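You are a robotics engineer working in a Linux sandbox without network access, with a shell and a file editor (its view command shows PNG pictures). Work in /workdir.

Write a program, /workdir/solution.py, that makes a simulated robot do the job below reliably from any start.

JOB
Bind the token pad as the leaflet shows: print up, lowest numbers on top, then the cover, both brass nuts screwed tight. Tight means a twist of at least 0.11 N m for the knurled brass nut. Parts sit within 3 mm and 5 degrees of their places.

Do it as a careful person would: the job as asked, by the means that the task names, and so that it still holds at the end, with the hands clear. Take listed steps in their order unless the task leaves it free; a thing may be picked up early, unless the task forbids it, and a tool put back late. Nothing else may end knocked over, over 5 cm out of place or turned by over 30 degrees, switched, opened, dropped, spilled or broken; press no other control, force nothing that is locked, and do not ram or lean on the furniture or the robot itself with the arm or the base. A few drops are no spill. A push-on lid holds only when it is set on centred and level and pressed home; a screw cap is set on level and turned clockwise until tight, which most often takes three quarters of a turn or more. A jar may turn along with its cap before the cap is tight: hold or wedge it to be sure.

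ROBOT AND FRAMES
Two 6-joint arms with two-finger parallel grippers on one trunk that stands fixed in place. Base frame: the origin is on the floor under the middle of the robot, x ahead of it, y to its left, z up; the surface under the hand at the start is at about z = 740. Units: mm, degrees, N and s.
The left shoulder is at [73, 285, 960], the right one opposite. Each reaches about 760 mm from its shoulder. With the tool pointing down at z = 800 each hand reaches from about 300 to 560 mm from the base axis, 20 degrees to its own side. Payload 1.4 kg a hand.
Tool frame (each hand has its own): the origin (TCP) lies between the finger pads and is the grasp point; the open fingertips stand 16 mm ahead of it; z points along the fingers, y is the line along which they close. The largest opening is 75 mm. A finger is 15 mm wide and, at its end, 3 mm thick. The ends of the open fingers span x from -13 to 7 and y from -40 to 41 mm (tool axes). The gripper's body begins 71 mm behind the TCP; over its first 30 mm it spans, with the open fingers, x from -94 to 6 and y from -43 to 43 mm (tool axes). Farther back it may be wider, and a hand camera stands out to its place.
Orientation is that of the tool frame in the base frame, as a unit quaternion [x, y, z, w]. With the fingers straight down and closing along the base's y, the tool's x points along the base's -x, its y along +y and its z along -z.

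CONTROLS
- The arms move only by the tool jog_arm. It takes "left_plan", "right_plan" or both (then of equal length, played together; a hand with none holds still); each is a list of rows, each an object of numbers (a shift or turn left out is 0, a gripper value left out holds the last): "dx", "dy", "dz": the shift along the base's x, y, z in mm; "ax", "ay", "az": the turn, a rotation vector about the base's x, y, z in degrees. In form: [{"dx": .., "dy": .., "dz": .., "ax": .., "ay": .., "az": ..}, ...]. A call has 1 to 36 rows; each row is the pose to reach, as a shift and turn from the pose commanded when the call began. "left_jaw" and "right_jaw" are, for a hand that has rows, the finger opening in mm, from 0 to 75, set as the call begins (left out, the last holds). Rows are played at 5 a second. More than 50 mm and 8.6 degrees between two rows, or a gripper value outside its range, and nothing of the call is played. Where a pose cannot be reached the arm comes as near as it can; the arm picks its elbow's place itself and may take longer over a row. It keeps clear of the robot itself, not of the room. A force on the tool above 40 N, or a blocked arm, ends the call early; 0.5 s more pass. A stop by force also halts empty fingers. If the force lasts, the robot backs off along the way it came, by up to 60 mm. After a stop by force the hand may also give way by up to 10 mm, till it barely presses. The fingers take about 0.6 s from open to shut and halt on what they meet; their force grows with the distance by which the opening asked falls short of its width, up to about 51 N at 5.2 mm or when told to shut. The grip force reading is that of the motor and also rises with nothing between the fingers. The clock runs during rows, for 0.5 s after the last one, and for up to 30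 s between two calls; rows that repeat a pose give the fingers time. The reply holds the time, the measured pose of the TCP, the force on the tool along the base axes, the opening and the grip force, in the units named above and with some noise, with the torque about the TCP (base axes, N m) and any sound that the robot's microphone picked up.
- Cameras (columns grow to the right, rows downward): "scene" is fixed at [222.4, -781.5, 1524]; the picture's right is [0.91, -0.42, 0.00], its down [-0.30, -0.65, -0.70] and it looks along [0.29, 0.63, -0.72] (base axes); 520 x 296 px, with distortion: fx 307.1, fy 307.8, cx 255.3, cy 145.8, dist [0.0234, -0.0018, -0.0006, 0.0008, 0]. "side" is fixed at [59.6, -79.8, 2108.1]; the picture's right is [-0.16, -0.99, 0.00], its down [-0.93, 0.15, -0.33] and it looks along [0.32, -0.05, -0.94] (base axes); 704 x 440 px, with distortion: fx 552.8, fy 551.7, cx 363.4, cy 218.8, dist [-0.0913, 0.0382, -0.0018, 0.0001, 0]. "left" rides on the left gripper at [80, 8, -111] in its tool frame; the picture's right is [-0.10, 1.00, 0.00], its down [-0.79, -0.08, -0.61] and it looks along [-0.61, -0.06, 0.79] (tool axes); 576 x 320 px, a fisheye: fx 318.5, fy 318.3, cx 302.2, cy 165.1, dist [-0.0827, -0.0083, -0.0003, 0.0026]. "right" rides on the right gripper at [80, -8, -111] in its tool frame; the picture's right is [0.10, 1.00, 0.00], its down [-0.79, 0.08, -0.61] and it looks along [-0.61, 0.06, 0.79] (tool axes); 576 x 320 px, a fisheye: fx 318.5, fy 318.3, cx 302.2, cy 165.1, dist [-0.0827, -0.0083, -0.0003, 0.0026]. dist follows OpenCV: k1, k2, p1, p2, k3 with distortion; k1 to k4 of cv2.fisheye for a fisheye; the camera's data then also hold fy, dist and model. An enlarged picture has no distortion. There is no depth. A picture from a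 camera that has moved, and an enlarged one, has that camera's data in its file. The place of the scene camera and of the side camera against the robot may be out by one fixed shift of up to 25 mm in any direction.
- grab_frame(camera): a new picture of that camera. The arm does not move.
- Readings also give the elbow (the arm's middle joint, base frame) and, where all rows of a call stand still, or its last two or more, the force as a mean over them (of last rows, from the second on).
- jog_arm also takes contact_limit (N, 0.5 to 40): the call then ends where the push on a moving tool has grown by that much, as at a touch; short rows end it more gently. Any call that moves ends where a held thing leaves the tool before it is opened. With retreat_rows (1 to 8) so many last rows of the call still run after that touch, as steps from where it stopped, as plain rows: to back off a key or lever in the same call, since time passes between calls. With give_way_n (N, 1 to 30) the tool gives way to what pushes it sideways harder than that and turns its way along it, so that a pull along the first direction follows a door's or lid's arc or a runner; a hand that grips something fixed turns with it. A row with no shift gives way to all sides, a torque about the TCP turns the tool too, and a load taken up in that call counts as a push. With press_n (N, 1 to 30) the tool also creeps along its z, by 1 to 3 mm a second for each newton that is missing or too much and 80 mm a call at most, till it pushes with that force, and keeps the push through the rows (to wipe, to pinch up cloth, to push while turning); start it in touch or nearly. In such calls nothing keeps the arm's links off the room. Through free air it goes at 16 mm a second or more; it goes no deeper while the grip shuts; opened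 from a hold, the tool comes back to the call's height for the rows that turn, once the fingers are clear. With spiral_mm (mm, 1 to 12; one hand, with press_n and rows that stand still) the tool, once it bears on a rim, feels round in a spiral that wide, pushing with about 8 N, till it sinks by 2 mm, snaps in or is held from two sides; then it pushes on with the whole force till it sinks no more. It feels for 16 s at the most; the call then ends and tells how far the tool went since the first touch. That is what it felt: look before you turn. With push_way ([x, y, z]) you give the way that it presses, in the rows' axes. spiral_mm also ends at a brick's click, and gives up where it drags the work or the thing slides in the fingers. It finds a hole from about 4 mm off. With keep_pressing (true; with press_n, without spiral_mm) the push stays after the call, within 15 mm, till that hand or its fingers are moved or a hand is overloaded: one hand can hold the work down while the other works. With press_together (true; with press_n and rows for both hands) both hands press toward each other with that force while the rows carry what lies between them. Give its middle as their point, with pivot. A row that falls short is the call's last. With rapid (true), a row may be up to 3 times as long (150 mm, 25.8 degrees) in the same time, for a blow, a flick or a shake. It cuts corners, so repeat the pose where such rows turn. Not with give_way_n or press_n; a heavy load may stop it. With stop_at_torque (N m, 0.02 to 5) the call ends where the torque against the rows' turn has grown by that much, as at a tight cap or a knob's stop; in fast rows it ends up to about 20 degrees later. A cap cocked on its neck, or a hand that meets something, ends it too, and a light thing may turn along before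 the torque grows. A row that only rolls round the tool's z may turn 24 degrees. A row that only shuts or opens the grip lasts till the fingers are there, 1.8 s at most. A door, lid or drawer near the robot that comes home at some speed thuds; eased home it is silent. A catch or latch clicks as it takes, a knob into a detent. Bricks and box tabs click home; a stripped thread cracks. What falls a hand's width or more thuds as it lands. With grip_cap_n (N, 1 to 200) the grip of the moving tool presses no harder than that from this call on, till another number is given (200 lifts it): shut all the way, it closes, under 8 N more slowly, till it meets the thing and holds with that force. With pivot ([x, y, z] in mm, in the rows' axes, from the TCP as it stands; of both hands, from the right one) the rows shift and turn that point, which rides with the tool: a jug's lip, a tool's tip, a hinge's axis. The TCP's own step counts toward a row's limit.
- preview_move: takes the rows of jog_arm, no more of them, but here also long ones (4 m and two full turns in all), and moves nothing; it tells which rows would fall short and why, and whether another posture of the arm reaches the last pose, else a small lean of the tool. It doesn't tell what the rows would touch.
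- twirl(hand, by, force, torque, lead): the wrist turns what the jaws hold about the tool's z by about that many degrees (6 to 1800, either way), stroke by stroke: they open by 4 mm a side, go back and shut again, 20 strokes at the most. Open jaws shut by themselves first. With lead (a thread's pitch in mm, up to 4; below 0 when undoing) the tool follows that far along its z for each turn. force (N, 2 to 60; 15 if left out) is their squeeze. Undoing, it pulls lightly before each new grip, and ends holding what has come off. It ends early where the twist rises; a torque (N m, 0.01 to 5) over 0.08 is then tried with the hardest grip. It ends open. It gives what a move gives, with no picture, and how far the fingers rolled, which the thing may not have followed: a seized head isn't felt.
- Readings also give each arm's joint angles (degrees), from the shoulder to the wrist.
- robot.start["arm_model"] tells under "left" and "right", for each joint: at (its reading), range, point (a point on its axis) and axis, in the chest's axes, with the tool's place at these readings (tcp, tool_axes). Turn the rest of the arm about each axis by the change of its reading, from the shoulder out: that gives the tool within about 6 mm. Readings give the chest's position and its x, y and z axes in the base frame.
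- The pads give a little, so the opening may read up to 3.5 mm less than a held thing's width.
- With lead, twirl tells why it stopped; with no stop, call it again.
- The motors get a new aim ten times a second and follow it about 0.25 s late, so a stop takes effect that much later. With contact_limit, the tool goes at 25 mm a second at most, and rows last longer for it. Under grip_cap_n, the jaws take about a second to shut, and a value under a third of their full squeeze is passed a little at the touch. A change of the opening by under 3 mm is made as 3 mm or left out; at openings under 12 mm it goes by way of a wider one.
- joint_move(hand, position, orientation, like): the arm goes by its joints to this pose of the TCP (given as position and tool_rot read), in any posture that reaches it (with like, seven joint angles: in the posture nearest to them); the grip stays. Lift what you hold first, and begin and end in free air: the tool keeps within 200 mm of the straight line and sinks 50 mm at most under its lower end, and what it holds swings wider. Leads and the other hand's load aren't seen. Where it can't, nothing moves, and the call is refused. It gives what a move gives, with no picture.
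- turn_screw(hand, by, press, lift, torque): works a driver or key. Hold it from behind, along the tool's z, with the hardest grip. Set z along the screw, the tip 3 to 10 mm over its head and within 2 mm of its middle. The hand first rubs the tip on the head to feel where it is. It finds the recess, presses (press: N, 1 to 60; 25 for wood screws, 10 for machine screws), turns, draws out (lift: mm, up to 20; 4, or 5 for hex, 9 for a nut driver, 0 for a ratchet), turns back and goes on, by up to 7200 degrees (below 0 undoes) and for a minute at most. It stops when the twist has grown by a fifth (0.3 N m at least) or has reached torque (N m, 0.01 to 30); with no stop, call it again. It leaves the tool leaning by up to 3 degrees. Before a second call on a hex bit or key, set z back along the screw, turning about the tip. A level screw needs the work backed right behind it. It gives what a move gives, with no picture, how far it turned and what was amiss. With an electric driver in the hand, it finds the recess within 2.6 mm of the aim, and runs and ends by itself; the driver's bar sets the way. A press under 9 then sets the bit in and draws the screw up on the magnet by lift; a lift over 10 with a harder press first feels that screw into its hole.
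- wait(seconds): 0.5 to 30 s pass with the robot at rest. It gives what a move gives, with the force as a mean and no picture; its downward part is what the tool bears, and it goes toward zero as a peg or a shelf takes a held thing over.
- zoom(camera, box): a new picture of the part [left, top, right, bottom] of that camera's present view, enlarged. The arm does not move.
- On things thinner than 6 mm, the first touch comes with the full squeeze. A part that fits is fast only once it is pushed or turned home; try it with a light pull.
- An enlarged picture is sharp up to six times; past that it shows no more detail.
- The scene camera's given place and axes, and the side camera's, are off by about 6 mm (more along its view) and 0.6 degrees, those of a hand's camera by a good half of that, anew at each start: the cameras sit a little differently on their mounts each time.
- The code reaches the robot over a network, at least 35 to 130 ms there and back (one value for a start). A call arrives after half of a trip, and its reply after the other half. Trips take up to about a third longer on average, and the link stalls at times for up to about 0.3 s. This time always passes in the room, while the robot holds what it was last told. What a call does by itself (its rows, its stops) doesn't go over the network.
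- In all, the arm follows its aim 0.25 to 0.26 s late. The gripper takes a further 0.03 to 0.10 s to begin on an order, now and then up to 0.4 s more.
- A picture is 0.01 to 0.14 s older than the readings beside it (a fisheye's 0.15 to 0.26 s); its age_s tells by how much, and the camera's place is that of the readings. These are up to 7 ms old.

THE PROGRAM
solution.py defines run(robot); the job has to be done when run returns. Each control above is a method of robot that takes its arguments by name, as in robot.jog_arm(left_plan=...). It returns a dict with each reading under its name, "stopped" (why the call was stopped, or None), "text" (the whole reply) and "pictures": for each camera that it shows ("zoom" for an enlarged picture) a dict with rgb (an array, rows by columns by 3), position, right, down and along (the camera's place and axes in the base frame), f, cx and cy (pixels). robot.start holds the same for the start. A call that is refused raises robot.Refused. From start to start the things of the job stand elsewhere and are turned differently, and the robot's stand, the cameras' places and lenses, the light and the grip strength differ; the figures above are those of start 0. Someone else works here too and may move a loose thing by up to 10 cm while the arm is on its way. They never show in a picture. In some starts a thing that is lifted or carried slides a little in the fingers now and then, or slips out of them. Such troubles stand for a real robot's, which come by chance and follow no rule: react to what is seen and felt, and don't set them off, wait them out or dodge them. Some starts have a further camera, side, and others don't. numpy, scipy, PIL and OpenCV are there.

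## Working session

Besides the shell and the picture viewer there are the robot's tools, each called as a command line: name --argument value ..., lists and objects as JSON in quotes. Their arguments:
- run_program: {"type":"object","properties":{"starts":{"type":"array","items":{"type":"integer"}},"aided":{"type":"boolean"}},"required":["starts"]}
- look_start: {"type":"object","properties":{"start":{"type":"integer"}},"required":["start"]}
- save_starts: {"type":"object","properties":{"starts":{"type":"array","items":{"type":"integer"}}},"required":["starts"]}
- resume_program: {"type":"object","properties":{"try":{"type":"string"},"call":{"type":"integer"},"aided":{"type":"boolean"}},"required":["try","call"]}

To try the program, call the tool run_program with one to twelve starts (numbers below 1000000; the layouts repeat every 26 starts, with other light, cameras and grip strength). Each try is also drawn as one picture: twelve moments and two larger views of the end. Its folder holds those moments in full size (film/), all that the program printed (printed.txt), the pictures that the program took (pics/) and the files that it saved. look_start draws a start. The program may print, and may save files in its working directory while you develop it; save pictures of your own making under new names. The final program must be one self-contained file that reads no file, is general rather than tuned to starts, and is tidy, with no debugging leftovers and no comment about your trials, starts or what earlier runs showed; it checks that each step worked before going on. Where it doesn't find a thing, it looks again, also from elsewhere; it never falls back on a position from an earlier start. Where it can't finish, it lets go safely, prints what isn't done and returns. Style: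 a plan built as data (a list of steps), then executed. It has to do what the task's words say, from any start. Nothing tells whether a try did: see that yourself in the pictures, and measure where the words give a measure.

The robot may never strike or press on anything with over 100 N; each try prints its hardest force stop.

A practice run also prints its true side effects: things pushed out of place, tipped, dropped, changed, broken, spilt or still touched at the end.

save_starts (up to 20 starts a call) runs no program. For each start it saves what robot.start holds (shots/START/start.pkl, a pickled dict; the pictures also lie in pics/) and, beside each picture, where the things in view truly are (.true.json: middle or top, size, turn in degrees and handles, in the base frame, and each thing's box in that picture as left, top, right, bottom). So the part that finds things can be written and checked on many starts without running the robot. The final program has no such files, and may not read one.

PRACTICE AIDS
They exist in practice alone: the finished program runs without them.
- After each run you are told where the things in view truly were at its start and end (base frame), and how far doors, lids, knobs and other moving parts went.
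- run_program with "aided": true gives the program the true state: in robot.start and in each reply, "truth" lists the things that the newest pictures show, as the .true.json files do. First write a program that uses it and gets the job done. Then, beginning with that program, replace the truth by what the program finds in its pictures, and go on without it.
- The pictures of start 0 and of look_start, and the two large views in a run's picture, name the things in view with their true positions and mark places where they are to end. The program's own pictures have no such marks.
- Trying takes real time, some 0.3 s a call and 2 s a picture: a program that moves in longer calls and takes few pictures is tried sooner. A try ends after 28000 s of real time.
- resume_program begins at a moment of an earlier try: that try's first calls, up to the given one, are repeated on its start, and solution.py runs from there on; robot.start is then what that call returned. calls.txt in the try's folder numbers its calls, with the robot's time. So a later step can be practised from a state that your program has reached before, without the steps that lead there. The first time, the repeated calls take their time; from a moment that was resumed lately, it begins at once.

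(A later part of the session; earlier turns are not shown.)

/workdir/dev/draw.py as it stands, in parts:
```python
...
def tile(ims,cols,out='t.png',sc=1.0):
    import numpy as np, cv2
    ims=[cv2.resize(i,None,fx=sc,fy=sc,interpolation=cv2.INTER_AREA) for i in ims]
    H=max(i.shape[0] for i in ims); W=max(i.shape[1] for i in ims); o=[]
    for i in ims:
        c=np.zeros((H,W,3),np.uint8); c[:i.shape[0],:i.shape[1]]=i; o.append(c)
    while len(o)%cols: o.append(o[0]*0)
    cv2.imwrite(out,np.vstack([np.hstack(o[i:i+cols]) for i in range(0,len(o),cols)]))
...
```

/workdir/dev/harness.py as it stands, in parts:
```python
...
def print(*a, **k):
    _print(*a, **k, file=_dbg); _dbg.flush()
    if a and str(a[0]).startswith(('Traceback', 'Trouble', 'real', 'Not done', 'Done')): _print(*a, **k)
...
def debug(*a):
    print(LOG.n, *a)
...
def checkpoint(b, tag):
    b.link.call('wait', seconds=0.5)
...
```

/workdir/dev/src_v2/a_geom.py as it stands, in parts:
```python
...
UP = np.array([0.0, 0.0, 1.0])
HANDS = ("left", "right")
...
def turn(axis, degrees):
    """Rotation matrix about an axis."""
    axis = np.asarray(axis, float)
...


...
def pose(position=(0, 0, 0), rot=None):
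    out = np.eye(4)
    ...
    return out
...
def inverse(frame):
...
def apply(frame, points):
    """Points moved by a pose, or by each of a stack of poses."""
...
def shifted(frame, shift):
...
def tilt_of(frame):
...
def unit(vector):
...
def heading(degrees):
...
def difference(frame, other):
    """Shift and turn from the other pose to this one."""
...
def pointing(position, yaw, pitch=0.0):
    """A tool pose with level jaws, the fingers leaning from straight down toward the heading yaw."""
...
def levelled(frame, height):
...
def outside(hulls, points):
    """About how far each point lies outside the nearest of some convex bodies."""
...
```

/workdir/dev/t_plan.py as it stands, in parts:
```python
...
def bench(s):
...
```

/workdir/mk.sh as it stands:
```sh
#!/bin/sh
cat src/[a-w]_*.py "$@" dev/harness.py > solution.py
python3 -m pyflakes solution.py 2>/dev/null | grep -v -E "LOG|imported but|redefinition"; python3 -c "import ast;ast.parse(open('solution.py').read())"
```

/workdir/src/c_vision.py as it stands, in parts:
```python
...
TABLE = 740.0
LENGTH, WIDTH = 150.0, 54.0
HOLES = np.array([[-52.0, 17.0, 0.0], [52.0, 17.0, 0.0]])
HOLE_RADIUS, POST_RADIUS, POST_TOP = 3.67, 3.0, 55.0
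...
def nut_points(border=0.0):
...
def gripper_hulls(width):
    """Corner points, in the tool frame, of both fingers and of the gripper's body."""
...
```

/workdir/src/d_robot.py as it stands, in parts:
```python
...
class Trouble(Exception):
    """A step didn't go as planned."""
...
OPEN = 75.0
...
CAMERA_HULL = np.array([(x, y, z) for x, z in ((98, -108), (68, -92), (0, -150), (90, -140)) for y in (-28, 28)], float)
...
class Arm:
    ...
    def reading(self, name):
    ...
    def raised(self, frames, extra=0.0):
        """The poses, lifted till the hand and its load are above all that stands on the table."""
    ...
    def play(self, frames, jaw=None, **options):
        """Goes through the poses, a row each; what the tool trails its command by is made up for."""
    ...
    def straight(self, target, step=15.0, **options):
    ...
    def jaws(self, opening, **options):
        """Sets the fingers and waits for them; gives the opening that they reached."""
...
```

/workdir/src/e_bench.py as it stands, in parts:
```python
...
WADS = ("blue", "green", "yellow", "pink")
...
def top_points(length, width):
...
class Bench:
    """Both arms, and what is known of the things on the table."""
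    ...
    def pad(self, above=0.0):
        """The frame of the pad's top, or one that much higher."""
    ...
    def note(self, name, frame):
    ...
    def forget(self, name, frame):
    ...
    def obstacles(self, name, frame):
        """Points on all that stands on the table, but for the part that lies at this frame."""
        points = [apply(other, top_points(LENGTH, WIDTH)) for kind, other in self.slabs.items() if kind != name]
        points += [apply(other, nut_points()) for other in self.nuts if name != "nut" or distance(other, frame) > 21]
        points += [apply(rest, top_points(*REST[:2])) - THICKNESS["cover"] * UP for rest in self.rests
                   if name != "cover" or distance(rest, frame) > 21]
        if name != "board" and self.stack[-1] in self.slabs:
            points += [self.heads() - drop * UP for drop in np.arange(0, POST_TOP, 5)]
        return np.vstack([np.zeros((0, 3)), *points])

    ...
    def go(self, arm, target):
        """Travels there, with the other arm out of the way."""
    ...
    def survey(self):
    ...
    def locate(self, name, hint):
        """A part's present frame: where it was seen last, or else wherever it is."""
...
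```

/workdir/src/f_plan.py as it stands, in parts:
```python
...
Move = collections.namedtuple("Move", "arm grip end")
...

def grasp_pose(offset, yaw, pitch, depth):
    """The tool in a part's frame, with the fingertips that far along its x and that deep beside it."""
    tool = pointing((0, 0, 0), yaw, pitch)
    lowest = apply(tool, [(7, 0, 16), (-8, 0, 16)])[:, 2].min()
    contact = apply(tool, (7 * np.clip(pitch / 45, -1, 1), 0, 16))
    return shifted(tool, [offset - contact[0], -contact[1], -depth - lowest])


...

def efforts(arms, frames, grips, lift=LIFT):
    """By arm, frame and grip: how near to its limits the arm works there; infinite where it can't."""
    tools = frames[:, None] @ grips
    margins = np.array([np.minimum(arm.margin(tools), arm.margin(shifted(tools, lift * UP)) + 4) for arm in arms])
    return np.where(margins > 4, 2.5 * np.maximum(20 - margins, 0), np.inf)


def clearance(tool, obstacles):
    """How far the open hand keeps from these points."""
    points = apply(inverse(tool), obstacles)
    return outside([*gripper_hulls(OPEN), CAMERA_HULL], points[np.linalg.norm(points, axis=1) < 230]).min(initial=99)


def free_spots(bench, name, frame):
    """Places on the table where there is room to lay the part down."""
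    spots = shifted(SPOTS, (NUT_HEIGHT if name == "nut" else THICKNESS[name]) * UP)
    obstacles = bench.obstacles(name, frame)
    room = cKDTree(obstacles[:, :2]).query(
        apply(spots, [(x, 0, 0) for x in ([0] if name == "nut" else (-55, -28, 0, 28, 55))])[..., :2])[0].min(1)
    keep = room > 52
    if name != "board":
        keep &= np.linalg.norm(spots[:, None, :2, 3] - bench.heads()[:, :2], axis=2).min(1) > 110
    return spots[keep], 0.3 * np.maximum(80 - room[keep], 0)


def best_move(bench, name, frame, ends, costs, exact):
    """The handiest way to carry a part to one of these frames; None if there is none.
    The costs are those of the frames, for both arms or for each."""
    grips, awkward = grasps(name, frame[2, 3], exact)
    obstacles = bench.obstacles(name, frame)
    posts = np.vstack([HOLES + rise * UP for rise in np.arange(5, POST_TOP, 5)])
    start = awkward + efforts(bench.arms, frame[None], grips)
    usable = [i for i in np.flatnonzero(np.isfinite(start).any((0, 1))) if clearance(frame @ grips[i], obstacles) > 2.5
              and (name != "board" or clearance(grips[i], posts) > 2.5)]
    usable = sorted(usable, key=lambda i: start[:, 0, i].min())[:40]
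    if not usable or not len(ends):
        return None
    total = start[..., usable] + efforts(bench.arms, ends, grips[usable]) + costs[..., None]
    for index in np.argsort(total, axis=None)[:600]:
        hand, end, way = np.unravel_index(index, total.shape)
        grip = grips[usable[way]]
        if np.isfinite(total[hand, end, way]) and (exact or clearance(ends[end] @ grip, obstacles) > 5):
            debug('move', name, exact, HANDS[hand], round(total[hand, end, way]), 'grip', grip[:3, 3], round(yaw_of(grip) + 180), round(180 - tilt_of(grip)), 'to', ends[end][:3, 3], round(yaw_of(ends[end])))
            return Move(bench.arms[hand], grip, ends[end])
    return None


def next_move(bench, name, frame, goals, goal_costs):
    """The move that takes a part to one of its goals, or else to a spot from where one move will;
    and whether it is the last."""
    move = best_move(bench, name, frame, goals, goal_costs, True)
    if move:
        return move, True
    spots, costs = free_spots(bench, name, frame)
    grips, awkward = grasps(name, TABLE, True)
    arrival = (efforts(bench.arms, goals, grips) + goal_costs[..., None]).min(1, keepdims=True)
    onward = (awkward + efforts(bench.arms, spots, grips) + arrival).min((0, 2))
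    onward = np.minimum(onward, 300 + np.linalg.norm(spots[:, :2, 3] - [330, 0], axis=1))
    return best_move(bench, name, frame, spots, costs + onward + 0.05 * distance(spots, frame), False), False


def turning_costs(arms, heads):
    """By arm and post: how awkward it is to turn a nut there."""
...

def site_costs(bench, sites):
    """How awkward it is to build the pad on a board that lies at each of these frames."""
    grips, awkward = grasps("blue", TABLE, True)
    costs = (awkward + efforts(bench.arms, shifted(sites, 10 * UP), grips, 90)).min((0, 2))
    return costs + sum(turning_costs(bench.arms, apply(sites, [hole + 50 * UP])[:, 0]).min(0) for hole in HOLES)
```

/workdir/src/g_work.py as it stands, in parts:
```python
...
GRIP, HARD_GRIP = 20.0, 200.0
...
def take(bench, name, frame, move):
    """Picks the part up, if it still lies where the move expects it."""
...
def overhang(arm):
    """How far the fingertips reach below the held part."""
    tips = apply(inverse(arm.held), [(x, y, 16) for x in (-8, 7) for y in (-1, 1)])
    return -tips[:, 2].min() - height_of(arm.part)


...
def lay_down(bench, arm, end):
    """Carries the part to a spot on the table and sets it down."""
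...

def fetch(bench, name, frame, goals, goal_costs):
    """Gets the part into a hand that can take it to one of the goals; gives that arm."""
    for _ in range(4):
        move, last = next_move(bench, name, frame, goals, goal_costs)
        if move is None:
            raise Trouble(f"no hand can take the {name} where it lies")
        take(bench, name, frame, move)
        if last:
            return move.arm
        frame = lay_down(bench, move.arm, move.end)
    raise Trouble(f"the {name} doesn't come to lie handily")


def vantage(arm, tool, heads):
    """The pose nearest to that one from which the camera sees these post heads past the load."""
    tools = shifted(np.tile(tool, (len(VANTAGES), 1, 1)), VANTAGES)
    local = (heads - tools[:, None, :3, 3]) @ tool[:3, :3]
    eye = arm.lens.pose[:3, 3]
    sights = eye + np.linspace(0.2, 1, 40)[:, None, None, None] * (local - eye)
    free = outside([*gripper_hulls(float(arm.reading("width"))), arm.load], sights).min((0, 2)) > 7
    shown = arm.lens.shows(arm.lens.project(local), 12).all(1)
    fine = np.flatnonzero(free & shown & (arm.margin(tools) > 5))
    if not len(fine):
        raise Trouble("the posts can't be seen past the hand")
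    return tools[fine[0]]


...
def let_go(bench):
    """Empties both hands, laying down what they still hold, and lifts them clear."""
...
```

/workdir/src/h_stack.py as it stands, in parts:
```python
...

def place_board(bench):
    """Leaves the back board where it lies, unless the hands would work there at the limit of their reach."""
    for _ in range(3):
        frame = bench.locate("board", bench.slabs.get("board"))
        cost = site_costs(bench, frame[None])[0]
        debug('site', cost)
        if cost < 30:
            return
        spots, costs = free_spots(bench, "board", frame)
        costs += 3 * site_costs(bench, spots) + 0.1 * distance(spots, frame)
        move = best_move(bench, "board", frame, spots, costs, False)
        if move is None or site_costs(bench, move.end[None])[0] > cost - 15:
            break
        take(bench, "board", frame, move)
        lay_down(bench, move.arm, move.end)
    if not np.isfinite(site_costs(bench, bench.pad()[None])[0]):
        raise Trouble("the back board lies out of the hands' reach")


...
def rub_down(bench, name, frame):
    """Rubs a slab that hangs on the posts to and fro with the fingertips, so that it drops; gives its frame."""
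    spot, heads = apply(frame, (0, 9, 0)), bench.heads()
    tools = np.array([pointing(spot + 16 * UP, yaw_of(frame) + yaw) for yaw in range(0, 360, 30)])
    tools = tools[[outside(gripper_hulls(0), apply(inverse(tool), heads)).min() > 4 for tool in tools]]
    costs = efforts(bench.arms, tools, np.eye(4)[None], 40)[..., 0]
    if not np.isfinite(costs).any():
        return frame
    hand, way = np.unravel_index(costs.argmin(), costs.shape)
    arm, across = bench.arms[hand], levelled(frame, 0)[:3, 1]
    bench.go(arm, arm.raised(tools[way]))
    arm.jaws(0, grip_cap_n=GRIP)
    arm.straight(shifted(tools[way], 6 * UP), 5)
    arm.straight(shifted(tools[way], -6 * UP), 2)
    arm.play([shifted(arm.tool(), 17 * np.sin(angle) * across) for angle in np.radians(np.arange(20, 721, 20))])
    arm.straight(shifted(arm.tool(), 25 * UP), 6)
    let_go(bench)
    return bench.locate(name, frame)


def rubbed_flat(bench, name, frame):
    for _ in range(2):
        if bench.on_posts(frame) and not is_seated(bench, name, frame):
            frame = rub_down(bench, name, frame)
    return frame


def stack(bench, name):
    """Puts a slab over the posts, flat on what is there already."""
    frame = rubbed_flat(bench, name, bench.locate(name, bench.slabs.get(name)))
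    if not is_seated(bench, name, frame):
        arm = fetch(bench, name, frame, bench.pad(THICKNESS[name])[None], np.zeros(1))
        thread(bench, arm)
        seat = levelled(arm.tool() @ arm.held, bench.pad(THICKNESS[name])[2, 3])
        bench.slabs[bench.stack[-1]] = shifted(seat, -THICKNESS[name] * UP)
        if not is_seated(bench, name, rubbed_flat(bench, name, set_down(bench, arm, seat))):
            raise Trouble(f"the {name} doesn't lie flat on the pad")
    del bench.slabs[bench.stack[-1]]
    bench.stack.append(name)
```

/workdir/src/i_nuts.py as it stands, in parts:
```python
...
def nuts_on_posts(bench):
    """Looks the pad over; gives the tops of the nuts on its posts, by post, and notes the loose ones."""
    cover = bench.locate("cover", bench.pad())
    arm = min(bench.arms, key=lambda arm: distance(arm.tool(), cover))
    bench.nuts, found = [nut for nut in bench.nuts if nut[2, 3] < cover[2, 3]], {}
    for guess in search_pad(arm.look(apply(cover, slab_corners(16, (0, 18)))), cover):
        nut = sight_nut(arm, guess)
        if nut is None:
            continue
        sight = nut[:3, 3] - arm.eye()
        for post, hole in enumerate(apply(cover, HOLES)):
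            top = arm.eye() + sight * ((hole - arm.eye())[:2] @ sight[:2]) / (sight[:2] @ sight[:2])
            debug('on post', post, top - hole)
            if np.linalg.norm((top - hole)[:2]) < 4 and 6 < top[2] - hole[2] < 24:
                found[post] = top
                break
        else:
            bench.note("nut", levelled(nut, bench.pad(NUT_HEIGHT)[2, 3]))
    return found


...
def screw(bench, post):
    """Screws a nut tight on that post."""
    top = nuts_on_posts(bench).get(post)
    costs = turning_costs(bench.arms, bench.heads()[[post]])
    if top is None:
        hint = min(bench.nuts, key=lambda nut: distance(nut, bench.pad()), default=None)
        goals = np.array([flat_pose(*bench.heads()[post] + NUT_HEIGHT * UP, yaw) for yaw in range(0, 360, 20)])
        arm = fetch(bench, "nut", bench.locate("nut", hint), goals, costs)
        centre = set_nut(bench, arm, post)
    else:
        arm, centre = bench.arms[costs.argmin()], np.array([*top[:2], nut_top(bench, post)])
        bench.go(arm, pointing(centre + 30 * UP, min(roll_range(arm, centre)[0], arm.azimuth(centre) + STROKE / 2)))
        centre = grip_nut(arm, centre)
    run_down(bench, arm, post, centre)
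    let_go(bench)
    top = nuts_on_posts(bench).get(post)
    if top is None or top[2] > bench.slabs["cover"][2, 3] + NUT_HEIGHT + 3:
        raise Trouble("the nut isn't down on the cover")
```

```bash
cd /workdir && cat src/c_vision.py
```

```text
# ------------------------------------------------------------------- parts

TABLE = 740.0
LENGTH, WIDTH = 150.0, 54.0
HOLES = np.array([[-52.0, 17.0, 0.0], [52.0, 17.0, 0.0]])
HOLE_RADIUS, POST_RADIUS, POST_TOP = 3.67, 3.0, 55.0
NUT_RADIUS, NUT_HEIGHT, NUT_BORE = 11.0, 11.0, 3.2
NUT_PROFILE = ((10.2, 0), (10.85, 0.7), (10.85, 10.3), (10.2, 11))
POST_PROFILE = ((1.9, 0), (3.15, 2), (3.15, 7))
HALF_TURN = flat_pose(0, 0, 0, 180)
THICKNESS = {"board": 3.7, "blue": 10.0, "green": 10.0, "yellow": 10.0, "pink": 10.0, "cover": 3.0}

# hue (middle, half width), least saturation and least value, against the table's grey
COLOURS = {"board": (29, 9, 0.27, 0.30), "blue": (213, 16, 0.20, 0.45), "green": (126, 24, 0.14, 0.45),
           "yellow": (48, 9, 0.35, 0.45), "pink": (334, 16, 0.20, 0.45), "cover": (2, 11, 0.38, 0.30),
           "brass": (42, 12, 0.42, 0.12)}


def slab_corners(border=0.0, heights=(0.0,)):
    return np.array(list(itertools.product((-LENGTH / 2 - border, LENGTH / 2 + border),
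                                           (-WIDTH / 2 - border, WIDTH / 2 + border), heights)))


def nut_points(border=0.0):
    return np.vstack([(NUT_RADIUS + border) * ring(24) - drop * UP for drop in (0, NUT_HEIGHT)])


def body_of(name):
    """The corner points of a part, in its own frame."""
    return nut_points() if name == "nut" else slab_corners(0, (0, -THICKNESS[name]))


def gripper_hulls(width):
    """Corner points, in the tool frame, of both fingers and of the gripper's body."""
    hulls = []
    for side in (-1, 1):
        inner = side * width / 2
        hulls.append([(x, inner + side * y, z) for x, y, z in (
            (8, 0, 17), (-10, 0, 17), (8, 5, 17), (-10, 5, 17), (8, 14, -20), (-45, 0, -20),
            (8, 0, -71), (-96, 0, -62), (8, 34, -62), (-96, 34, -62))])
    hulls.append([(x, y, z) for x in (-96, 8) for y in (-60, 60) for z in (-64, -100)])
    return [np.array(hull, float) for hull in hulls]


def silhouette(view, points):
    """The mask of a convex body with these corner points."""
    mask = np.zeros(view.rgb.shape[:2], np.uint8)
    pixels = view.project(points)
    pixels = pixels[(abs(pixels) < 1.5e4).all(1)]
    if len(pixels):
        cv2.fillConvexPoly(mask, cv2.convexHull(pixels.round().astype(np.int32)), 1)
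    return mask > 0


def read_colours(view, cast, hulls):
    """Gives the view its colours against the table's grey, and a mask of what these bodies leave free."""
    view.free = np.ones(view.rgb.shape[:2], np.uint8)
    for hull in hulls:
        dense = hull[:, None] + (hull - hull[:, None]) * np.linspace(0, 1, 5)[:, None, None, None]
        view.free[silhouette(view, dense.reshape(-1, 3))] = 0
    view.smooth = cv2.GaussianBlur(view.rgb, (0, 0), 0.7)
    pixels = view.project(table_grid((470, -60), (260, 480), 4.0, TABLE))
    seen = view.shows(pixels) & (sample(view.free, pixels) > 0)
    colours = sample(view.smooth, pixels)[seen] if seen.sum() > 200 else view.smooth[::4, ::4].reshape(-1, 3)
    if cast is None:
        light = colours[colours.mean(1) >= np.percentile(colours.mean(1), 40)]
        cast = np.median(light / light.mean(1, keepdims=True), 0)
    colours = colours / cast
    grey = colours[np.ptp(colours, axis=1) < 0.16 * colours.max(1)]
    level = np.percentile((grey if len(grey) > 50 else colours).mean(1), 65)
    view.cast = cast
    view.hsv = cv2.cvtColor((view.smooth / (cast * max(level, 20))).astype(np.float32), cv2.COLOR_RGB2HSV)
    return view


def table_grid(middle, half, step, height):
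    """Points of a level grid; rows go along x and columns along y."""
    xs, ys = (m + np.arange(-int(h / step), int(h / step) + 1) * step for m, h in zip(middle, half))
    return np.stack(np.meshgrid(xs, ys, [height], indexing="ij"), -1)[:, :, 0]


def coloured(hsv, name):
    hue, spread, saturation, value = COLOURS[name]
    return (abs(wrap(hsv[..., 0] - hue)) < spread) & (hsv[..., 1] > saturation) & (hsv[..., 2] > value)


def filled(mask):
    """The mask with its print, labels and holes filled in."""
    out = cv2.morphologyEx(mask.astype(np.uint8), cv2.MORPH_OPEN, np.ones((2, 2), np.uint8), anchor=(0, 0))
    out = (cv2.dilate(out, np.ones((5, 5), np.uint8)) > 0) & mask
    out = cv2.morphologyEx(out.astype(np.uint8), cv2.MORPH_CLOSE, np.ones((3, 3), np.uint8))
    cv2.drawContours(out, cv2.findContours(out, cv2.RETR_EXTERNAL, cv2.CHAIN_APPROX_SIMPLE)[0], -1, 1, -1)
    return out.astype(np.float32)


def slab_mask(view, name):
    return filled(coloured(view.hsv, name))


def slab_outline(thickness, eye, silhouette):
    """Points on a slab's edges with their outward directions and the number of their edge."""
    points, outward, edge = [], [], []
    for number, (out, reach, half) in enumerate((((1, 0, 0), LENGTH, WIDTH), ((-1, 0, 0), LENGTH, WIDTH),
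                                                 ((0, 1, 0), WIDTH, LENGTH), ((0, -1, 0), WIDTH, LENGTH))):
        out = np.array(out, float)
        along = np.linspace(2.5 - half / 2, half / 2 - 2.5, 24 if half == WIDTH else 44)
        drop = thickness if silhouette and eye @ out > reach / 2 else 0.0
        points.append(out * reach / 2 + along[:, None] * np.cross(UP, out) - drop * UP)
        outward.append(np.tile(out, (len(along), 1)))
        edge.append(np.full(len(along), number))
    return np.vstack(points), np.vstack(outward), np.concatenate(edge)


def hole_outline():
    return (np.vstack([hole + HOLE_RADIUS * ring(16) for hole in HOLES]), np.tile(-ring(16), (2, 1)),
            np.repeat([4, 5], 16))


def image_normals(view, frame, points, outward, along=None):
    """Where edge points show, and the picture's directions across their edges."""
    along = np.cross(UP, outward) if along is None else along
    pixels = view.project(apply(frame, points))
    tangent = unit(view.project(apply(frame, points + 0.2 * along)) - pixels)
    normals = tangent[:, ::-1] * [1, -1]
    sign = np.sign(((view.project(apply(frame, points + 0.2 * outward)) - pixels) * normals).sum(1))
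    return pixels, normals * sign[:, None]


def in_the_open(view, pixels, normals):
    probes = pixels[:, None] + normals[:, None] * np.array([-4, 0, 4])[:, None]
    return (view.shows(probes) & (sample(view.free, probes) > 0)).all(1)


def mask_edges(view, mask, pixels, normals, reach, least=0.6):
    """How far along the normals the mask ends."""
    steps = np.arange(-reach - 4, reach + 5)
    profile = sample(mask, pixels[:, None] + normals[:, None] * steps[:, None])
    total = np.cumsum(profile, 1)
    drop = (2 * total[:, 4:-4] - total[:, :-8] - total[:, 8:]) / 4
    best = (drop - 0.25 * abs(steps[4:-4]) / reach).argmax(1)
    offsets = steps[4:-4][best] + 0.5
    found = drop[np.arange(len(best)), best] > least
    return offsets, found & in_the_open(view, pixels + normals * offsets[:, None], normals)


def colour_edges(view, pixels, normals, reach=3.5):
    """How far along the normals the colour has half left that of the inside."""
    steps = np.arange(-reach - 1, reach + 0.1, 0.5)
    profile = sample(view.smooth, pixels[:, None] + normals[:, None] * steps[:, None])
    change = np.linalg.norm(profile - profile[:, :3].mean(1, keepdims=True), axis=2)
    half = change.max(1) / 2
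    after = np.maximum((change > half[:, None]).argmax(1), 1)
    rows = np.arange(len(after))
    low, high = change[rows, after - 1], change[rows, after]
    offsets = steps[after - 1] + 0.5 * (half - low) / np.maximum(high - low, 1e-3)
    return offsets, (half > 6) & (abs(offsets) < reach - 1) & in_the_open(view, pixels, normals)


def adjust(view, frame, points, normals, targets, prior, leeway, tolerance):
    """Moves a frame till its edge points show on their targets; leeway is the prior's spread."""
    for _ in range(4):
        world = apply(frame, points)
        pixels = view.project(world)
        errors = ((pixels - targets) * normals).sum(1)
        slopes = np.stack([((view.project(world + 0.01 * axis) - pixels) * normals).sum(1) / 0.01
                           for axis in np.eye(3)], 1)
        jacobian = np.hstack([slopes, np.radians(np.cross(world - frame[:3, 3], slopes))])
        weights = 1 / (1 + (errors / tolerance) ** 2) ** 2 / (2 * tolerance) ** 2
        away = difference(frame, prior)
        information = jacobian.T @ (jacobian * weights[:, None]) + np.diag(1 / leeway ** 2)
        step = -np.linalg.solve(information, jacobian.T @ (weights * errors) + away / leeway ** 2)
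        frame = pose(frame[:3, 3] + step[:3], from_rotvec(step[3:]) @ frame[:3, :3])
    return frame, errors, np.linalg.inv(information)


class Fit:
    """A slab's frame (the middle of its top, y toward the holes) and how well the picture bears it out."""

    def __init__(self, frame, support, covariance):
        self.frame, self.support, self.covariance = frame, support, covariance
        spread = np.sqrt(np.diag(covariance))
        self.good = bool(support[:4].sum() > 1.5 and spread[:3].max() < 2.0 and spread[3:].max() < 1.5)


def fit_slab(view, name, guess, leeway=(40, 40, 15, 6, 6, 20), reach=24, holes=True):
    leeway, frame = np.array(leeway, float), guess
    mask = slab_mask(view, name)
    for span in [r for r in (48, 24, 24, 12, 8, 4) if r <= reach]:
        eye = apply(inverse(frame), view.pose[:3, 3])
        points, outward, _ = slab_outline(THICKNESS[name], eye, True)
        pixels, normals = image_normals(view, frame, points, outward)
        offsets, found = mask_edges(view, mask, pixels, normals, span)
        targets = pixels + normals * offsets[:, None]
        frame = adjust(view, frame, points[found], normals[found], targets[found], guess, leeway,
                       max(span / 2, 1.5))[0]
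    for tolerance in (2.0, 1.0, 0.6):
        outline = slab_outline(THICKNESS[name], frame[:3, 3], False)
        if holes and name != "board":
            outline = [np.concatenate(pair) for pair in zip(outline, hole_outline())]
        points, outward, edge = outline
        pixels, normals = image_normals(view, frame, points, outward)
        offsets, found = colour_edges(view, pixels, normals)
        found &= sample(mask, (pixels - 4 * normals)[None])[0] > 0.5
        targets = pixels + normals * offsets[:, None]
        frame, errors, covariance = adjust(view, frame, points[found], normals[found], targets[found], guess,
                                           leeway, tolerance)
    support = np.bincount(edge[found][abs(errors) < 0.8], minlength=6) / np.maximum(np.bincount(edge, minlength=6), 1)
    return Fit(frame, support, covariance)


def search_slab(view, name, height, middle=(480, -50), half=(370, 640), step=4.0):
    """The level places that explain a slab's colour, best first, each with the share of the slab that shows."""
    grid = table_grid(middle, half, step, height)
    pixels = view.project(grid)
    seen = view.shows(pixels) & (sample(view.free, pixels) > 0)
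    hsv = sample(view.hsv, pixels.round())
    own = (sample(slab_mask(view, name), pixels) > 0.5) & seen
    if own.sum() * step ** 2 < 1500:
        return []
    bare = seen & ~own & (hsv[..., 2] > 0.6) & (hsv[..., 2] < 1.35)
    paper = seen & ~own & (hsv[..., 2] > 1.35) & (hsv[..., 1] < 0.22)
    inside, around = own.astype(np.float32) - bare, 0.7 * (own | paper).astype(np.float32)
    span = np.arange(-int(95 / step), int(95 / step) + 1) * step
    yaws, scores = np.arange(0, 180, 5), []
    for yaw in yaws:
        along, across = (abs(span[:, None] * d[0] + span * d[1]) for d in (heading(yaw), heading(yaw + 90)))
        beyond = np.maximum(along - LENGTH / 2, across - WIDTH / 2)
        body = np.clip(0.5 - beyond / step, 0, 1).astype(np.float32)
        band = ((beyond > 5) & (beyond < 16)).astype(np.float32)
        scores.append((cv2.filter2D(inside, -1, body, borderType=cv2.BORDER_CONSTANT)
                       - cv2.filter2D(around, -1, band, borderType=cv2.BORDER_CONSTANT)) / body.sum())
    best, score, places = np.argmax(scores, 0), np.max(scores, 0), []
    while len(places) < 3 and score.max() > 0.3:
        peak = np.unravel_index(score.argmax(), score.shape)
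        places.append((flat_pose(*grid[peak], yaws[best[peak]]), float(score[peak])))
        score[np.linalg.norm(grid - grid[peak], axis=2) < 90] = 0
    return places


def search_nuts(view):
    """The frames (middle of the top) of brass blobs that have a nut's shape and stand on the table."""
    mask = filled(coloured(view.hsv, "brass") & (view.free > 0)).astype(np.uint8)
    count, labels, stats, centres = cv2.connectedComponentsWithStats(mask)
    nuts = []
    for label in range(1, count):
        ray = view.ray(centres[label])
        if stats[label, cv2.CC_STAT_AREA] < 30 or ray[2] > -0.15:
            continue
        middle = view.pose[:3, 3] + ray * (TABLE + NUT_HEIGHT / 2 - view.pose[2, 3]) / ray[2]
        frame = pose(middle + NUT_HEIGHT / 2 * UP)
        blob, body = labels == label, silhouette(view, apply(frame, nut_points()))
        wide, near = (silhouette(view, apply(frame, nut_points(border))) for border in (9, 3))
        around = view.hsv[wide & ~near]
        if (blob & body).sum() > 0.55 * (blob | body).sum() and 200 < middle[0] < 790 and abs(middle[1]) < 680:
            if np.mean((around[:, 1] < 0.3) & (around[:, 2] < 1.45)) > 0.55:
                nuts.append(frame)
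    return nuts


def brassiness(view):
    hue, saturation = view.hsv[..., 0], view.hsv[..., 1]
    return np.clip((saturation - 0.48) / 0.28, 0, 1) * np.clip((24 - abs(hue - 40)) / 8, 0, 1)


def revolved(profile):
    """Points of a round body, from the radii and depths of its rings."""
    return np.vstack([radius * ring(48) - depth * UP for radius, depth in profile])


def round_outline(view, frame, profile, shafted):
    """The body's outermost points for all directions of the picture, but for those toward its shaft."""
    points, normals = revolved(profile), ring(48)[:, :2]
    if shafted:
        top, below = view.project(apply(frame, [[0, 0, 0], [0, 0, -10]]))
        normals = normals[normals @ unit(below - top) < 0.1]
    pixels = view.project(apply(frame, points))
    outermost = (pixels @ normals.T).argmax(0)
    return points[outermost], pixels[outermost], normals


def fit_round(view, guess, profile, leeway, shafted=False):
    """The frame (middle of the top) of a brass post's head or of a nut, or None where it doesn't show."""
    brass, leeway = brassiness(view), np.array(leeway, float)
    middle, beside = view.project([guess[:3, 3], guess[:3, 3] + view.pose[:3, 0]])
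    scale = np.linalg.norm(beside - middle)
    centred = copy.copy(view)
    centred.centre = view.centre - middle + np.array(brass.shape[::-1]) // 2
    body = silhouette(centred, apply(guess, revolved(profile)))
    band = silhouette(centred, apply(guess, revolved([(r + 2.5, d + 2 * e) for r, d in profile for e in (-1, 1)])))
    if shafted:
        band &= ~silhouette(centred, apply(guess, revolved([(POST_RADIUS + 0.7, 3), (POST_RADIUS + 0.7, 50)])))
    band &= ~body
    pattern = (body / max(body.sum(), 1) - band / max(band.sum(), 1)).astype(np.float32)
    score = cv2.filter2D(brass, -1, pattern, borderType=cv2.BORDER_CONSTANT)
    if score.max() < 0.35:
        return None
    peak = np.array(np.unravel_index(score.argmax(), score.shape)[::-1])
    ray = view.ray(peak)
    frame = pose(view.pose[:3, 3] + ray * (guess[2, 3] - view.pose[2, 3]) / ray[2], guess[:3, :3])
    for reach in (2.0, 1.0, 0.6, 0.4):
        points, pixels, normals = round_outline(view, frame, profile, shafted)
        offsets, found = mask_edges(view, brass, pixels, normals, int(reach * scale) + 2, 0.25)
        if not shafted and reach < 1:
            rim = NUT_BORE * ring(24)
            at, inward = image_normals(view, frame, rim, -ring(24))
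            shift, seen = colour_edges(view, at, inward, 0.8 * scale)
            points, pixels, normals = np.vstack([points, rim]), np.vstack([pixels, at]), np.vstack([normals, inward])
            offsets, found = np.append(offsets, shift), np.append(found, seen)
        targets = pixels + normals * offsets[:, None]
        frame, errors, _ = adjust(view, frame, points[found], normals[found], targets[found], guess, leeway,
                                  0.3 * reach * scale)
    debug_round(view, frame, targets[found], score.max(), found.mean(), errors / scale)
    tolerance, share = (0.3, 0.5) if shafted else (0.45, 0.33)
    return frame if (abs(errors) < tolerance * scale).sum() > share * len(points) else None


def fit_nut(view, guess, normal=UP):
    """The frame of a nut near the guess, or None. Its size tells its distance but roughly, so it is moved
    along the line of sight toward the plane with that normal in which the guess lies."""
    frame = fit_round(view, guess, NUT_PROFILE, (30, 30, 10, 0.05, 0.05, 0.05))
    if frame is None or abs(frame[2, 3] - guess[2, 3]) > 14:
        return None
    sight = frame[:3, 3] - view.pose[:3, 3]
    slope, gap = unit(sight) @ normal, (guess - frame)[:3, 3] @ normal
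    return shifted(frame, unit(sight) * gap * slope / (slope ** 2 + 35 ** 2 / (sight @ sight)))


def search_pad(view, pad):
    """The rough frames of the nuts on the pad, loose or on its posts."""
    grid = apply(pad, table_grid((0, 0), (LENGTH / 2 + 14, WIDTH / 2 + 14), 1.0, NUT_HEIGHT + 2))
    radii = np.hypot(*np.mgrid[-10:11, -10:11])
    face = ((radii > 4) & (radii < 10)).astype(np.float32)
    score = cv2.filter2D(sample(brassiness(view), view.project(grid)), -1, face / face.sum())
    nuts = []
    while score.max() > 0.6:
        peak = grid[np.unravel_index(score.argmax(), score.shape)]
        nuts.append(pose(peak))
        score[np.linalg.norm(grid - peak, axis=2) < 21] = 0
    return nuts


def facing(view, name, frame):
    """The frame or its half turn, whichever has the holes or posts on its +y side, and how clear that is."""
    scores = []
    for side in (frame, frame @ HALF_TURN):
        if name == "board":
            points = HOLES[:, None] + np.linspace(6, POST_TOP - 5, 16)[:, None] * UP
            pixels = view.project(apply(side, points))
            hsv = sample(view.hsv, pixels.round())
            marks = coloured(hsv, "brass") & (hsv[..., 1] > 0.58)
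        else:
            pixels = view.project(apply(side, HOLES[:, None] + np.vstack([ring(6) * 1.0, ring(12) * 2.3])))
            paper = np.median(sample(view.smooth, view.project(apply(side, HOLES[:, None] + ring(24) * 6.5))), 1)
            change = np.linalg.norm(sample(view.smooth, pixels) - paper[:, None], axis=2)
            marks = change > 0.22 * np.linalg.norm(paper, axis=1)[:, None]
        seen = view.shows(pixels) & (sample(view.free, pixels) > 0)
        scores.append((marks & seen).sum() / seen.sum() if seen.sum() > 8 else 0.5)
    return (frame if scores[0] >= scores[1] else frame @ HALF_TURN), abs(scores[0] - scores[1])


def fingertip(view, tip):
    """The pixel of the fingertip that is expected at this frame's origin, or None where it isn't clear."""
    middle, ahead, beside = view.project(apply(tip, [[0, 0, 0], [0, 0, 1], [0, 1, 0]]))
    across = beside - middle
    onward = across[::-1] * [1, -1]
    onward *= np.sign(onward @ (ahead - middle))
    a, b = np.meshgrid(np.arange(-18, 18, 0.1), np.arange(-22, 14, 0.1))
    pixels = middle + a[..., None] * across + b[..., None] * onward
    value = sample(view.smooth, pixels).max(2)
    dark = (value < (np.percentile(value[:60], 15) + np.percentile(value, 65)) / 2).astype(np.uint8)
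    labels = cv2.connectedComponents(cv2.morphologyEx(dark, cv2.MORPH_OPEN, np.ones((5, 5), np.uint8)))[1]
    if not labels[0].any():
        return None
    finger = labels == np.bincount(labels[0][labels[0] > 0]).argmax()
    cap = finger & (b > b[finger].max() - 2.0)
    return pixels[cap].mean(0) if 450 < cap.sum() < 850 else None
```

```bash
cd /workdir && cp -r src dev/src_v3 && python3 - <<'E'
def sub(p,a,b):
    s=open(p).read(); assert s.count(a)==1,(p,a,s.count(a)); open(p,'w').write(s.replace(a,b))
def between(p,a,b,new):
    s=open(p).read(); i=s.index(a); j=s.index(b,i) if b else len(s); open(p,'w').write(s[:i]+new+s[j:])
P='src/f_plan.py'
sub(P,'''                  for yaw in range(0, 360, 20)])
''','''                  for yaw in range(0, 360, 20)])
SLIDES = np.array([length * heading(yaw) for length in (25, 45, 70, 100) for yaw in range(0, 360, 20)])
POSTS = np.vstack([HOLES + rise * UP for rise in np.arange(5, POST_TOP, 5)])
''')
between(P,'def grasp_pose','def efforts','''def grasp_pose(offset, yaw, pitch, depth, lean=0):
    """The tool in a part's frame, with the fingertips that far along its x and that deep beside it."""
    tool = pose(rot=turn((1, 0, 0), lean)) @ pointing((0, 0, 0), yaw, pitch)
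    lowest = apply(tool, [(7, 0, 16), (-8, 0, 16)])[:, 2].min()
    contact = apply(tool, (7 * np.clip(pitch / 45, -1, 1), 0, 16))
    return shifted(tool, [offset - contact[0], -contact[1], -depth - lowest])


def grasps(name, height, exact):
    """The ways to take a part with its top at that height, and how awkward each is.
    Exact ones hold it squarely and leave the camera a steep view, as the posts call for."""
    if name == "nut":
        ways = itertools.product([0], range(0, 360, 20), [0], [0] if exact else (0, 15, 28, 38, 45), [(0, 7.5)])
    else:
        if name in WADS:
            leans = [(0, 8.0), (-4, 6.0), (4, 6.0)]
        elif TABLE + 10 < height < TABLE + 25:
            leans = [(0, 5.0), (-4, 6.5), (4, 6.5), (-8, 8.0), (8, 8.0)]
        else:
            leans = [(0, 3.5)]
        if exact:
            ways = itertools.product((-20, 0, 20), (0, 180), [0], (-8, 0, 8, 16), leans[:1])
        else:
            ways = itertools.product(range(-60, 61, 20), (0, 180), (0, -14, 14, -27, 27), (-10, 0, 10, 20, 30, 38, 45), leans)
    grips, awkward = zip(*[(grasp_pose(offset, yaw + skew, pitch, depth, lean),
                            0.3 * abs(offset) + 0.6 * abs(pitch) + 2.5 * abs(skew) + 15 * abs(lean))
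                           for offset, yaw, skew, pitch, (lean, depth) in ways])
    return np.array(grips), np.array(awkward)


def touches(name):
    """The ways to set the shut fingertips on a part's top, and how awkward each is."""
    spots = [(0, 0, 0)] if name == "nut" else itertools.product((-55, -20, 20, 55), (-14, 0, 14), [0])
    tools, awkward = [], []
    for spot, yaw, (pitch, roll) in itertools.product(spots, range(0, 360, 20), ((0, 0), (25, 0), (40, 0), (55, 90), (55, -90))):
        if name == "nut" or np.linalg.norm(HOLES - spot, axis=1).min() > 15:
            tool = pointing(spot, yaw, pitch) @ pose(-16 * UP, turn(UP, roll))
            tools.append(shifted(tool, -apply(tool, list(itertools.product((7, -8), (-3, 3), [16])))[:, 2].min() * UP))
            awkward.append(0.8 * pitch + 0.2 * abs(spot[0]) + 0.8 * abs(spot[1]))
    return np.array(tools), np.array(awkward)


''')
between(P,'def clearance','def free_spots','''def grasp_costs(bench, name, frames):
    """How awkward it is to take a part that lies at each of these frames."""
    grips, awkward = grasps(name, frames[0, 2, 3], False)
    easiest = np.argsort(awkward)[:400]
    return (awkward[easiest] + efforts(bench.arms, frames, grips[easiest])).min((0, 2))


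def clearance(tool, obstacles, opening=OPEN):
    """How far the hand keeps from these points."""
    points = apply(inverse(tool), obstacles)
    return outside([*gripper_hulls(opening), CAMERA_HULL], points[np.linalg.norm(points, axis=1) < 230]).min(initial=99)


def room_at(points, obstacles):
    """How far each point is from the nearest obstacle, seen from above."""
    return np.minimum(cKDTree(obstacles[:, :2]).query(points[..., :2])[0], 200)


''')
sub(P,'''    obstacles = bench.obstacles(name, frame)
    room = cKDTree(obstacles[:, :2]).query(
        apply(spots, [(x, 0, 0) for x in ([0] if name == "nut" else (-55, -28, 0, 28, 55))])[..., :2])[0].min(1)
''','''    middles = apply(spots, [(x, 0, 0) for x in ([0] if name == "nut" else (-55, -28, 0, 28, 55))])
    room = room_at(middles, bench.obstacles(name, frame)).min(1)
''')
between(P,'    posts = np.vstack','    if not usable','''    start = awkward + efforts(bench.arms, frame[None], grips)
    least = start.min((0, 1))
    usable = (i for i in np.argsort(least) if np.isfinite(least[i]) and clearance(frame @ grips[i], obstacles) > 2.5
              and (name != "board" or clearance(grips[i], POSTS) > 2.5))
    usable = list(itertools.islice(usable, 40))
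''')
sub(P,'''def next_move(''','''def best_slide(bench, name, frame, costs_at):
    """The handiest way to drag a part to frames for which that function gives low costs; None if there is none."""
    obstacles, ends = bench.obstacles(name, frame), shifted(np.tile(frame, (len(SLIDES), 1, 1)), SLIDES)
    face = apply(frame, nut_points() if name == "nut" else top_points(LENGTH, WIDTH))
    room = room_at(face + np.linspace(0, 1, 8)[:, None, None, None] * SLIDES[:, None], obstacles).min(-1)
    lengths = np.linalg.norm(SLIDES, axis=1)
    costs = np.minimum(costs_at(ends), 500 + np.linalg.norm(ends[:, :2, 3] - [330, 0], axis=1)) + 0.3 * lengths
    costs += 6 * np.maximum(26 - room[-1], 0) + 25 * np.maximum(np.minimum(room[0], 12) - room.min(0), 0)
    grips, awkward = touches(name)
    total = awkward + efforts(bench.arms, frame[None], grips) + efforts(bench.arms, ends, grips) + costs[:, None]
    for index in np.argsort(total, axis=None)[:600]:
        hand, end, way = np.unravel_index(index, total.shape)
        clear = all(clearance(place @ grips[way], obstacles, 0) > 3 for place in (frame, ends[end]))
        if np.isfinite(total[hand, end, way]) and clear and (name not in bench.stack or clearance(grips[way], POSTS, 0) > 12):
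            debug('slide', name, HANDS[hand], round(total[hand, end, way]), 'grip', grips[way][:3, 3], round(180 - tilt_of(grips[way])), 'by', SLIDES[end], room[[0, -1], end])
            return Move(bench.arms[hand], grips[way], ends[end])
    return None


def next_move(''')
between(P,'def site_costs',None,'''def site_costs(bench, sites):
    """How awkward it is to build the pad at each of these frames."""
    sites = shifted(sites, (TABLE - sites[:, 2:3, 3]) * UP)
    grips, awkward = grasps("blue", TABLE, True)
    costs = (awkward + efforts(bench.arms, shifted(sites, 14 * UP), grips, 90)).min((0, 2))
    return costs + sum(turning_costs(bench.arms, apply(sites, [hole + POST_TOP * UP])[:, 0]).min(0) for hole in HOLES)
''')
sub('src/e_bench.py','if name != "board" and self.stack[-1] in self.slabs:','if name not in self.stack and self.stack[-1] in self.slabs:')
W='src/g_work.py'
sub(W,'''    tips = apply(inverse(arm.held), [(x, y, 16) for x in (-8, 7) for y in (-1, 1)])
''','''    tips = apply(inverse(arm.held), [(x, y * arm.reading("width") / 2, 16) for x in (-8, 7) for y in (-1, 1)])
''')
between(W,'def fetch','def vantage','''def rub(bench, arm, tool, depth, shifts):
    """Presses the shut fingertips on what lies under that pose, and moves them through these shifts."""
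    bench.go(arm, arm.raised(tool))
    arm.jaws(0, grip_cap_n=GRIP)
    arm.straight(shifted(tool, 6 * UP), 5)
    arm.straight(shifted(tool, -depth * UP), 2)
    debug('rub', difference(arm.tool(), tool), arm.reading('wrist_force'))
    arm.play([shifted(arm.tool(), shift) for shift in shifts])
    debug('rubbed', difference(arm.tool(), tool), arm.reading('wrist_force'))
    arm.straight(shifted(arm.tool(), (depth + 20) * UP), 6)
    let_go(bench)


def slide(bench, name, frame, costs_at):
    """Drags a part over the table to where that function's costs are low; gives its frame."""
    move = best_slide(bench, name, frame, costs_at)
    if move is None:
        raise Trouble(f"no hand gets at the {name} where it lies")
    way = (move.end - frame)[:3, 3]
    rub(bench, move.arm, frame @ move.grip, 12, np.linspace(0, way + 6 * unit(way), 20))
    bench.forget(name, frame)
    bench.note(name, move.end)
    return bench.locate(name, move.end)


def fetch(bench, name, frame, goals, goal_costs):
    """Gets the part into a hand that can take it to one of the goals; gives that arm."""
    for _ in range(5):
        move, last = next_move(bench, name, frame, goals, goal_costs)
        if move is None:
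            frame = slide(bench, name, frame, lambda ends: grasp_costs(bench, name, ends))
            continue
        take(bench, name, frame, move)
        if last:
            return move.arm
        frame = lay_down(bench, move.arm, move.end)
    raise Trouble(f"the {name} doesn't come to lie handily")


''')
S='src/h_stack.py'
sub(S,'''    if not np.isfinite(site_costs(bench, bench.pad()[None])[0]):
        raise Trouble("the back board lies out of the hands' reach")
''','''    bring_pad_near(bench)
''')
sub(S,'''def place_board''','''def bring_pad_near(bench):
    """Drags the pad to a better place if the hands can't work on it where it is."""
    for _ in range(4):
        if np.isfinite(site_costs(bench, bench.pad()[None])[0]):
            return
        top = bench.stack[-1]
        slide(bench, top, bench.locate(top, bench.pad()), lambda ends: 3 * site_costs(bench, ends))
    raise Trouble("the pad lies out of the hands' reach")


def place_board''')
between(S,'    arm, across = bench.arms[hand]','def rubbed_flat','''    swings = 17 * np.sin(np.radians(np.arange(20, 721, 20)))
    rub(bench, bench.arms[hand], tools[way], 6, swings[:, None] * levelled(frame, 0)[:3, 1])
    return bench.locate(name, frame)


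''')
sub(S,'''    frame = rubbed_flat(bench, name, bench.locate(name, bench.slabs.get(name)))
''','''    bring_pad_near(bench)
    frame = rubbed_flat(bench, name, bench.locate(name, bench.slabs.get(name)))
''')
sub('src/i_nuts.py','''    top = nuts_on_posts(bench).get(post)
    costs =''','''    bench.locate("cover", bench.pad())
    bring_pad_near(bench)
    top = nuts_on_posts(bench).get(post)
    costs =''')
E
./mk.sh && cd dev && sed -i "s/o+=f\"{m.arm.hand\[0\].upper()}{180-tilt_of(m.grip):.0f}\"/o+=f\"{m.arm.hand[0].upper()}{180-tilt_of(m.grip):.0f}\"+(f'l{np.degrees(np.arcsin(m.grip[2,1])):.0f}' if abs(m.grip[2,1])>0.01 else '')/" t_plan.py && time python3 t_plan.py
```

```text
 0 board [ 492. -178.] cost 71 -> [ 490. -210.] turn 177 c0 bl:R45R16 gr:R0 ye:R0 pi:R8 co:R45s-14R0 nu:L38R0 nu:R45R0 2s
 1 board [453.  80.] cost inf -> [370. 150.] turn 44 c0 bl:L45L0 gr:R10s14L0 ye:L0 pi:R0L0 co:L45L0 nu:L0 nu:L45L0 3s
 2 board [ 316. -337.] cost 24 bl:R0 gr:R0 ye:L10R8 pi:R45s-27R8 co:R45R0 nu:L28R0 nu:R28R0 3s
 3 board [437. -53.] cost inf -> [430. -60.] turn 92 c0 bl:L38R0 gr:R0 ye:L16 pi:R8 co:R45R0 nu:L0R0 nu:R0 2s
 4 board [ 306. -128.] cost 1 bl:L45s14R0 gr:R16 ye:L8 pi:R10R0 co:R45s-14R0 nu:L0R0 nu:R0 2s
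 5 board [401. -98.] cost 1 bl:L38R0 gr:R16 ye:L16 pi:R10R0 co:L38R0 nu:L45R0 nu:R0 2s
 6 board [480. -13.] cost inf -> [430.  60.] turn -112 c0 bl:L8 gr:L16 ye:L0 pi:R16 co:R45s-14L0 nu:L0 nu:R0L0 1s
 7 board [ 545. -218.] cost inf -> [ 430. -180.] turn -2 c0 bl:L47l4s23R0 gr:R0 ye:L20R0 pi:R0 co:L45R8 nu:L0R0 nu:R28R0 3s
 8 board [374. -71.] cost 9 bl:L8 gr:R0R0 ye:L16 pi:R45R0 co:R16 nu:L28R0 nu:R0 1s
 9 board [509. -59.] cost inf -> [400.  30.] turn -39 c0 bl:L8 gr:R0R8 ye:L8 pi:R45s27R16 co:L45L0 nu:R0 nu:R0L0 2s
10 board [ 576. -226.] cost inf -> [ 460. -120.] turn -113 c0 bl:R0 gr:R0 ye:L10R0 pi:R0 co:L45R0 nu:R15R0 nu:R0 2s
11 board [ 426. -150.] cost 14 bl:L45s27R0 gr:R0 ye:L0R0 pi:R8 co:R45R0 nu:L0R0 nu:R38R0 2s
12 board [336.   1.] cost 0 bl:L16 gr:R0R0 ye:L0 pi:R45s-14R0 co:L45L0 nu:L28L0 nu:R0 2s
13 board [472. -68.] cost inf -> [370. -60.] turn 0 c0 bl:L10L8 gr:R0 ye:L0R0 pi:R45R0 co:R45s-14R0 nu:L0R0 nu:R0 3s
14 board [ 482. -190.] cost 44 -> [ 460. -180.] turn -147 c0 bl:L45R0 gr:R0 ye:R8 pi:R45s-27R0 co:L45s14R0 nu:R0 nu:R0 2s
15 board [ 400. -106.] cost 10 bl:L45R0 gr:R0R0 ye:L8 pi:R45R0 co:R45s-27R0 nu:R0 nu:R38R0 2s
16 board [519. -85.] cost inf -> [ 460. -270.] turn 136 c0 bl:R16 gr:R0 ye:R0 pi:R16 co:R45s-14R0 nu:L0R0 nu:R45R0 2s
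17 board [516. -98.] cost inf -> [400. -90.] turn -81 c0 bl:L16 gr:R0R0 ye:R16 pi:R0 co:R49l7s19R0 nu:L0R0 nu:R0 1s
18 board [434. 162.] cost 15 bl:L38L0 gr:R0L0 ye:R0L0 pi:R45L0 co:R30L0 nu:L0 nu:R28L0 3s
19 board [485.  65.] cost inf -> [430.  90.] turn -168 c0 bl:L45L0 gr:R16 ye:L0 pi:R38L8 co:L45L8 nu:L0 nu:L0 2s
20 board [478. -94.] cost inf -> [ 460. -120.] turn -26 c0 bl:L47l4s23R0 gr:R0 ye:L0R0 pi:R16 co:R45s-27R0 nu:R0 nu:R28R0 2s
21 board [463.   4.] cost inf -> [ 430. -240.] turn -89 c0 bl:L30R0 gr:R0 ye:L0R0 pi:R45s-27R0 co:R45R0 nu:L0R0 nu:R0 2s
22 board [ 463. -104.] cost inf -> [430. -90.] turn 56 c0 bl:L38R0 gr:R0 ye:R16 pi:R16 co:R45R0 nu:L0R0 nu:R0 2s
23 board [424. 137.] cost 17 bl:L16 gr:R0L0 ye:L0 pi:R45s27L0 co:R45s-14L8 nu:L38L0 nu:R0L0 2s
24 board [ 498. -142.] cost inf -> [ 460. -120.] turn -147 c0 bl:L20R8 gr:R0 ye:R0 pi:R0 co:R45s-27R0 nu:L45R0 nu:R0 2s
25 board [474. 164.] cost inf -> [400. 150.] turn -33 c0 bl:L30L0 gr:R0L0 ye:L45L0 pi:R10L0 co:R45L0 nu:L0 nu:R38L0 3s
real	0m55.253s
user	0m53.401s
sys	0m1.960s
```

```bash
cd /workdir && python3 - <<'E'
def sub(p,a,b):
    s=open(p).read(); assert s.count(a)==1,(p,a,s.count(a)); open(p,'w').write(s.replace(a,b))
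sub('src/i_nuts.py','''    bench.locate("cover", bench.pad())
    bring_pad_near(bench)
''','''    bring_pad_near(bench)
''')
sub('src/f_plan.py','''    onward = (awkward + efforts(bench.arms, spots, grips) + arrival)''','''    if not np.isfinite(arrival).any():
        raise Trouble(f"no hand can take the {name} to the pad")
    onward = (awkward + efforts(bench.arms, spots, grips) + arrival)''')
E
cat > dev/s1.py <<'E'


def run(robot):
    bench = Bench(robot)
    bench.survey()
    far = lambda F: min(np.linalg.norm((F[:3, 3] - a.kinematics.base)[:2]) for a in bench.arms)
    jobs = [(n, bench.slabs[n]) for n in sorted(WADS, key=lambda n: -far(bench.slabs[n]))[:2]] + [('nut', max(bench.nuts, key=far)), ('board', bench.slabs['board']), ('cover', bench.slabs['cover'])]
    for name, frame in jobs:
        try:
            frame = bench.locate(name, frame)
            new = slide(bench, name, frame, (lambda ends: 3 * site_costs(bench, ends)) if name == 'board' else lambda ends: grasp_costs(bench, name, ends))
            debug('SLID', name, difference(new, frame))
        except Trouble as t:
            print('Trouble', t)
            let_go(bench)
    checkpoint(bench, 'slid')
E
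./mk.sh dev/s1.py
```

```text
(no output)
```

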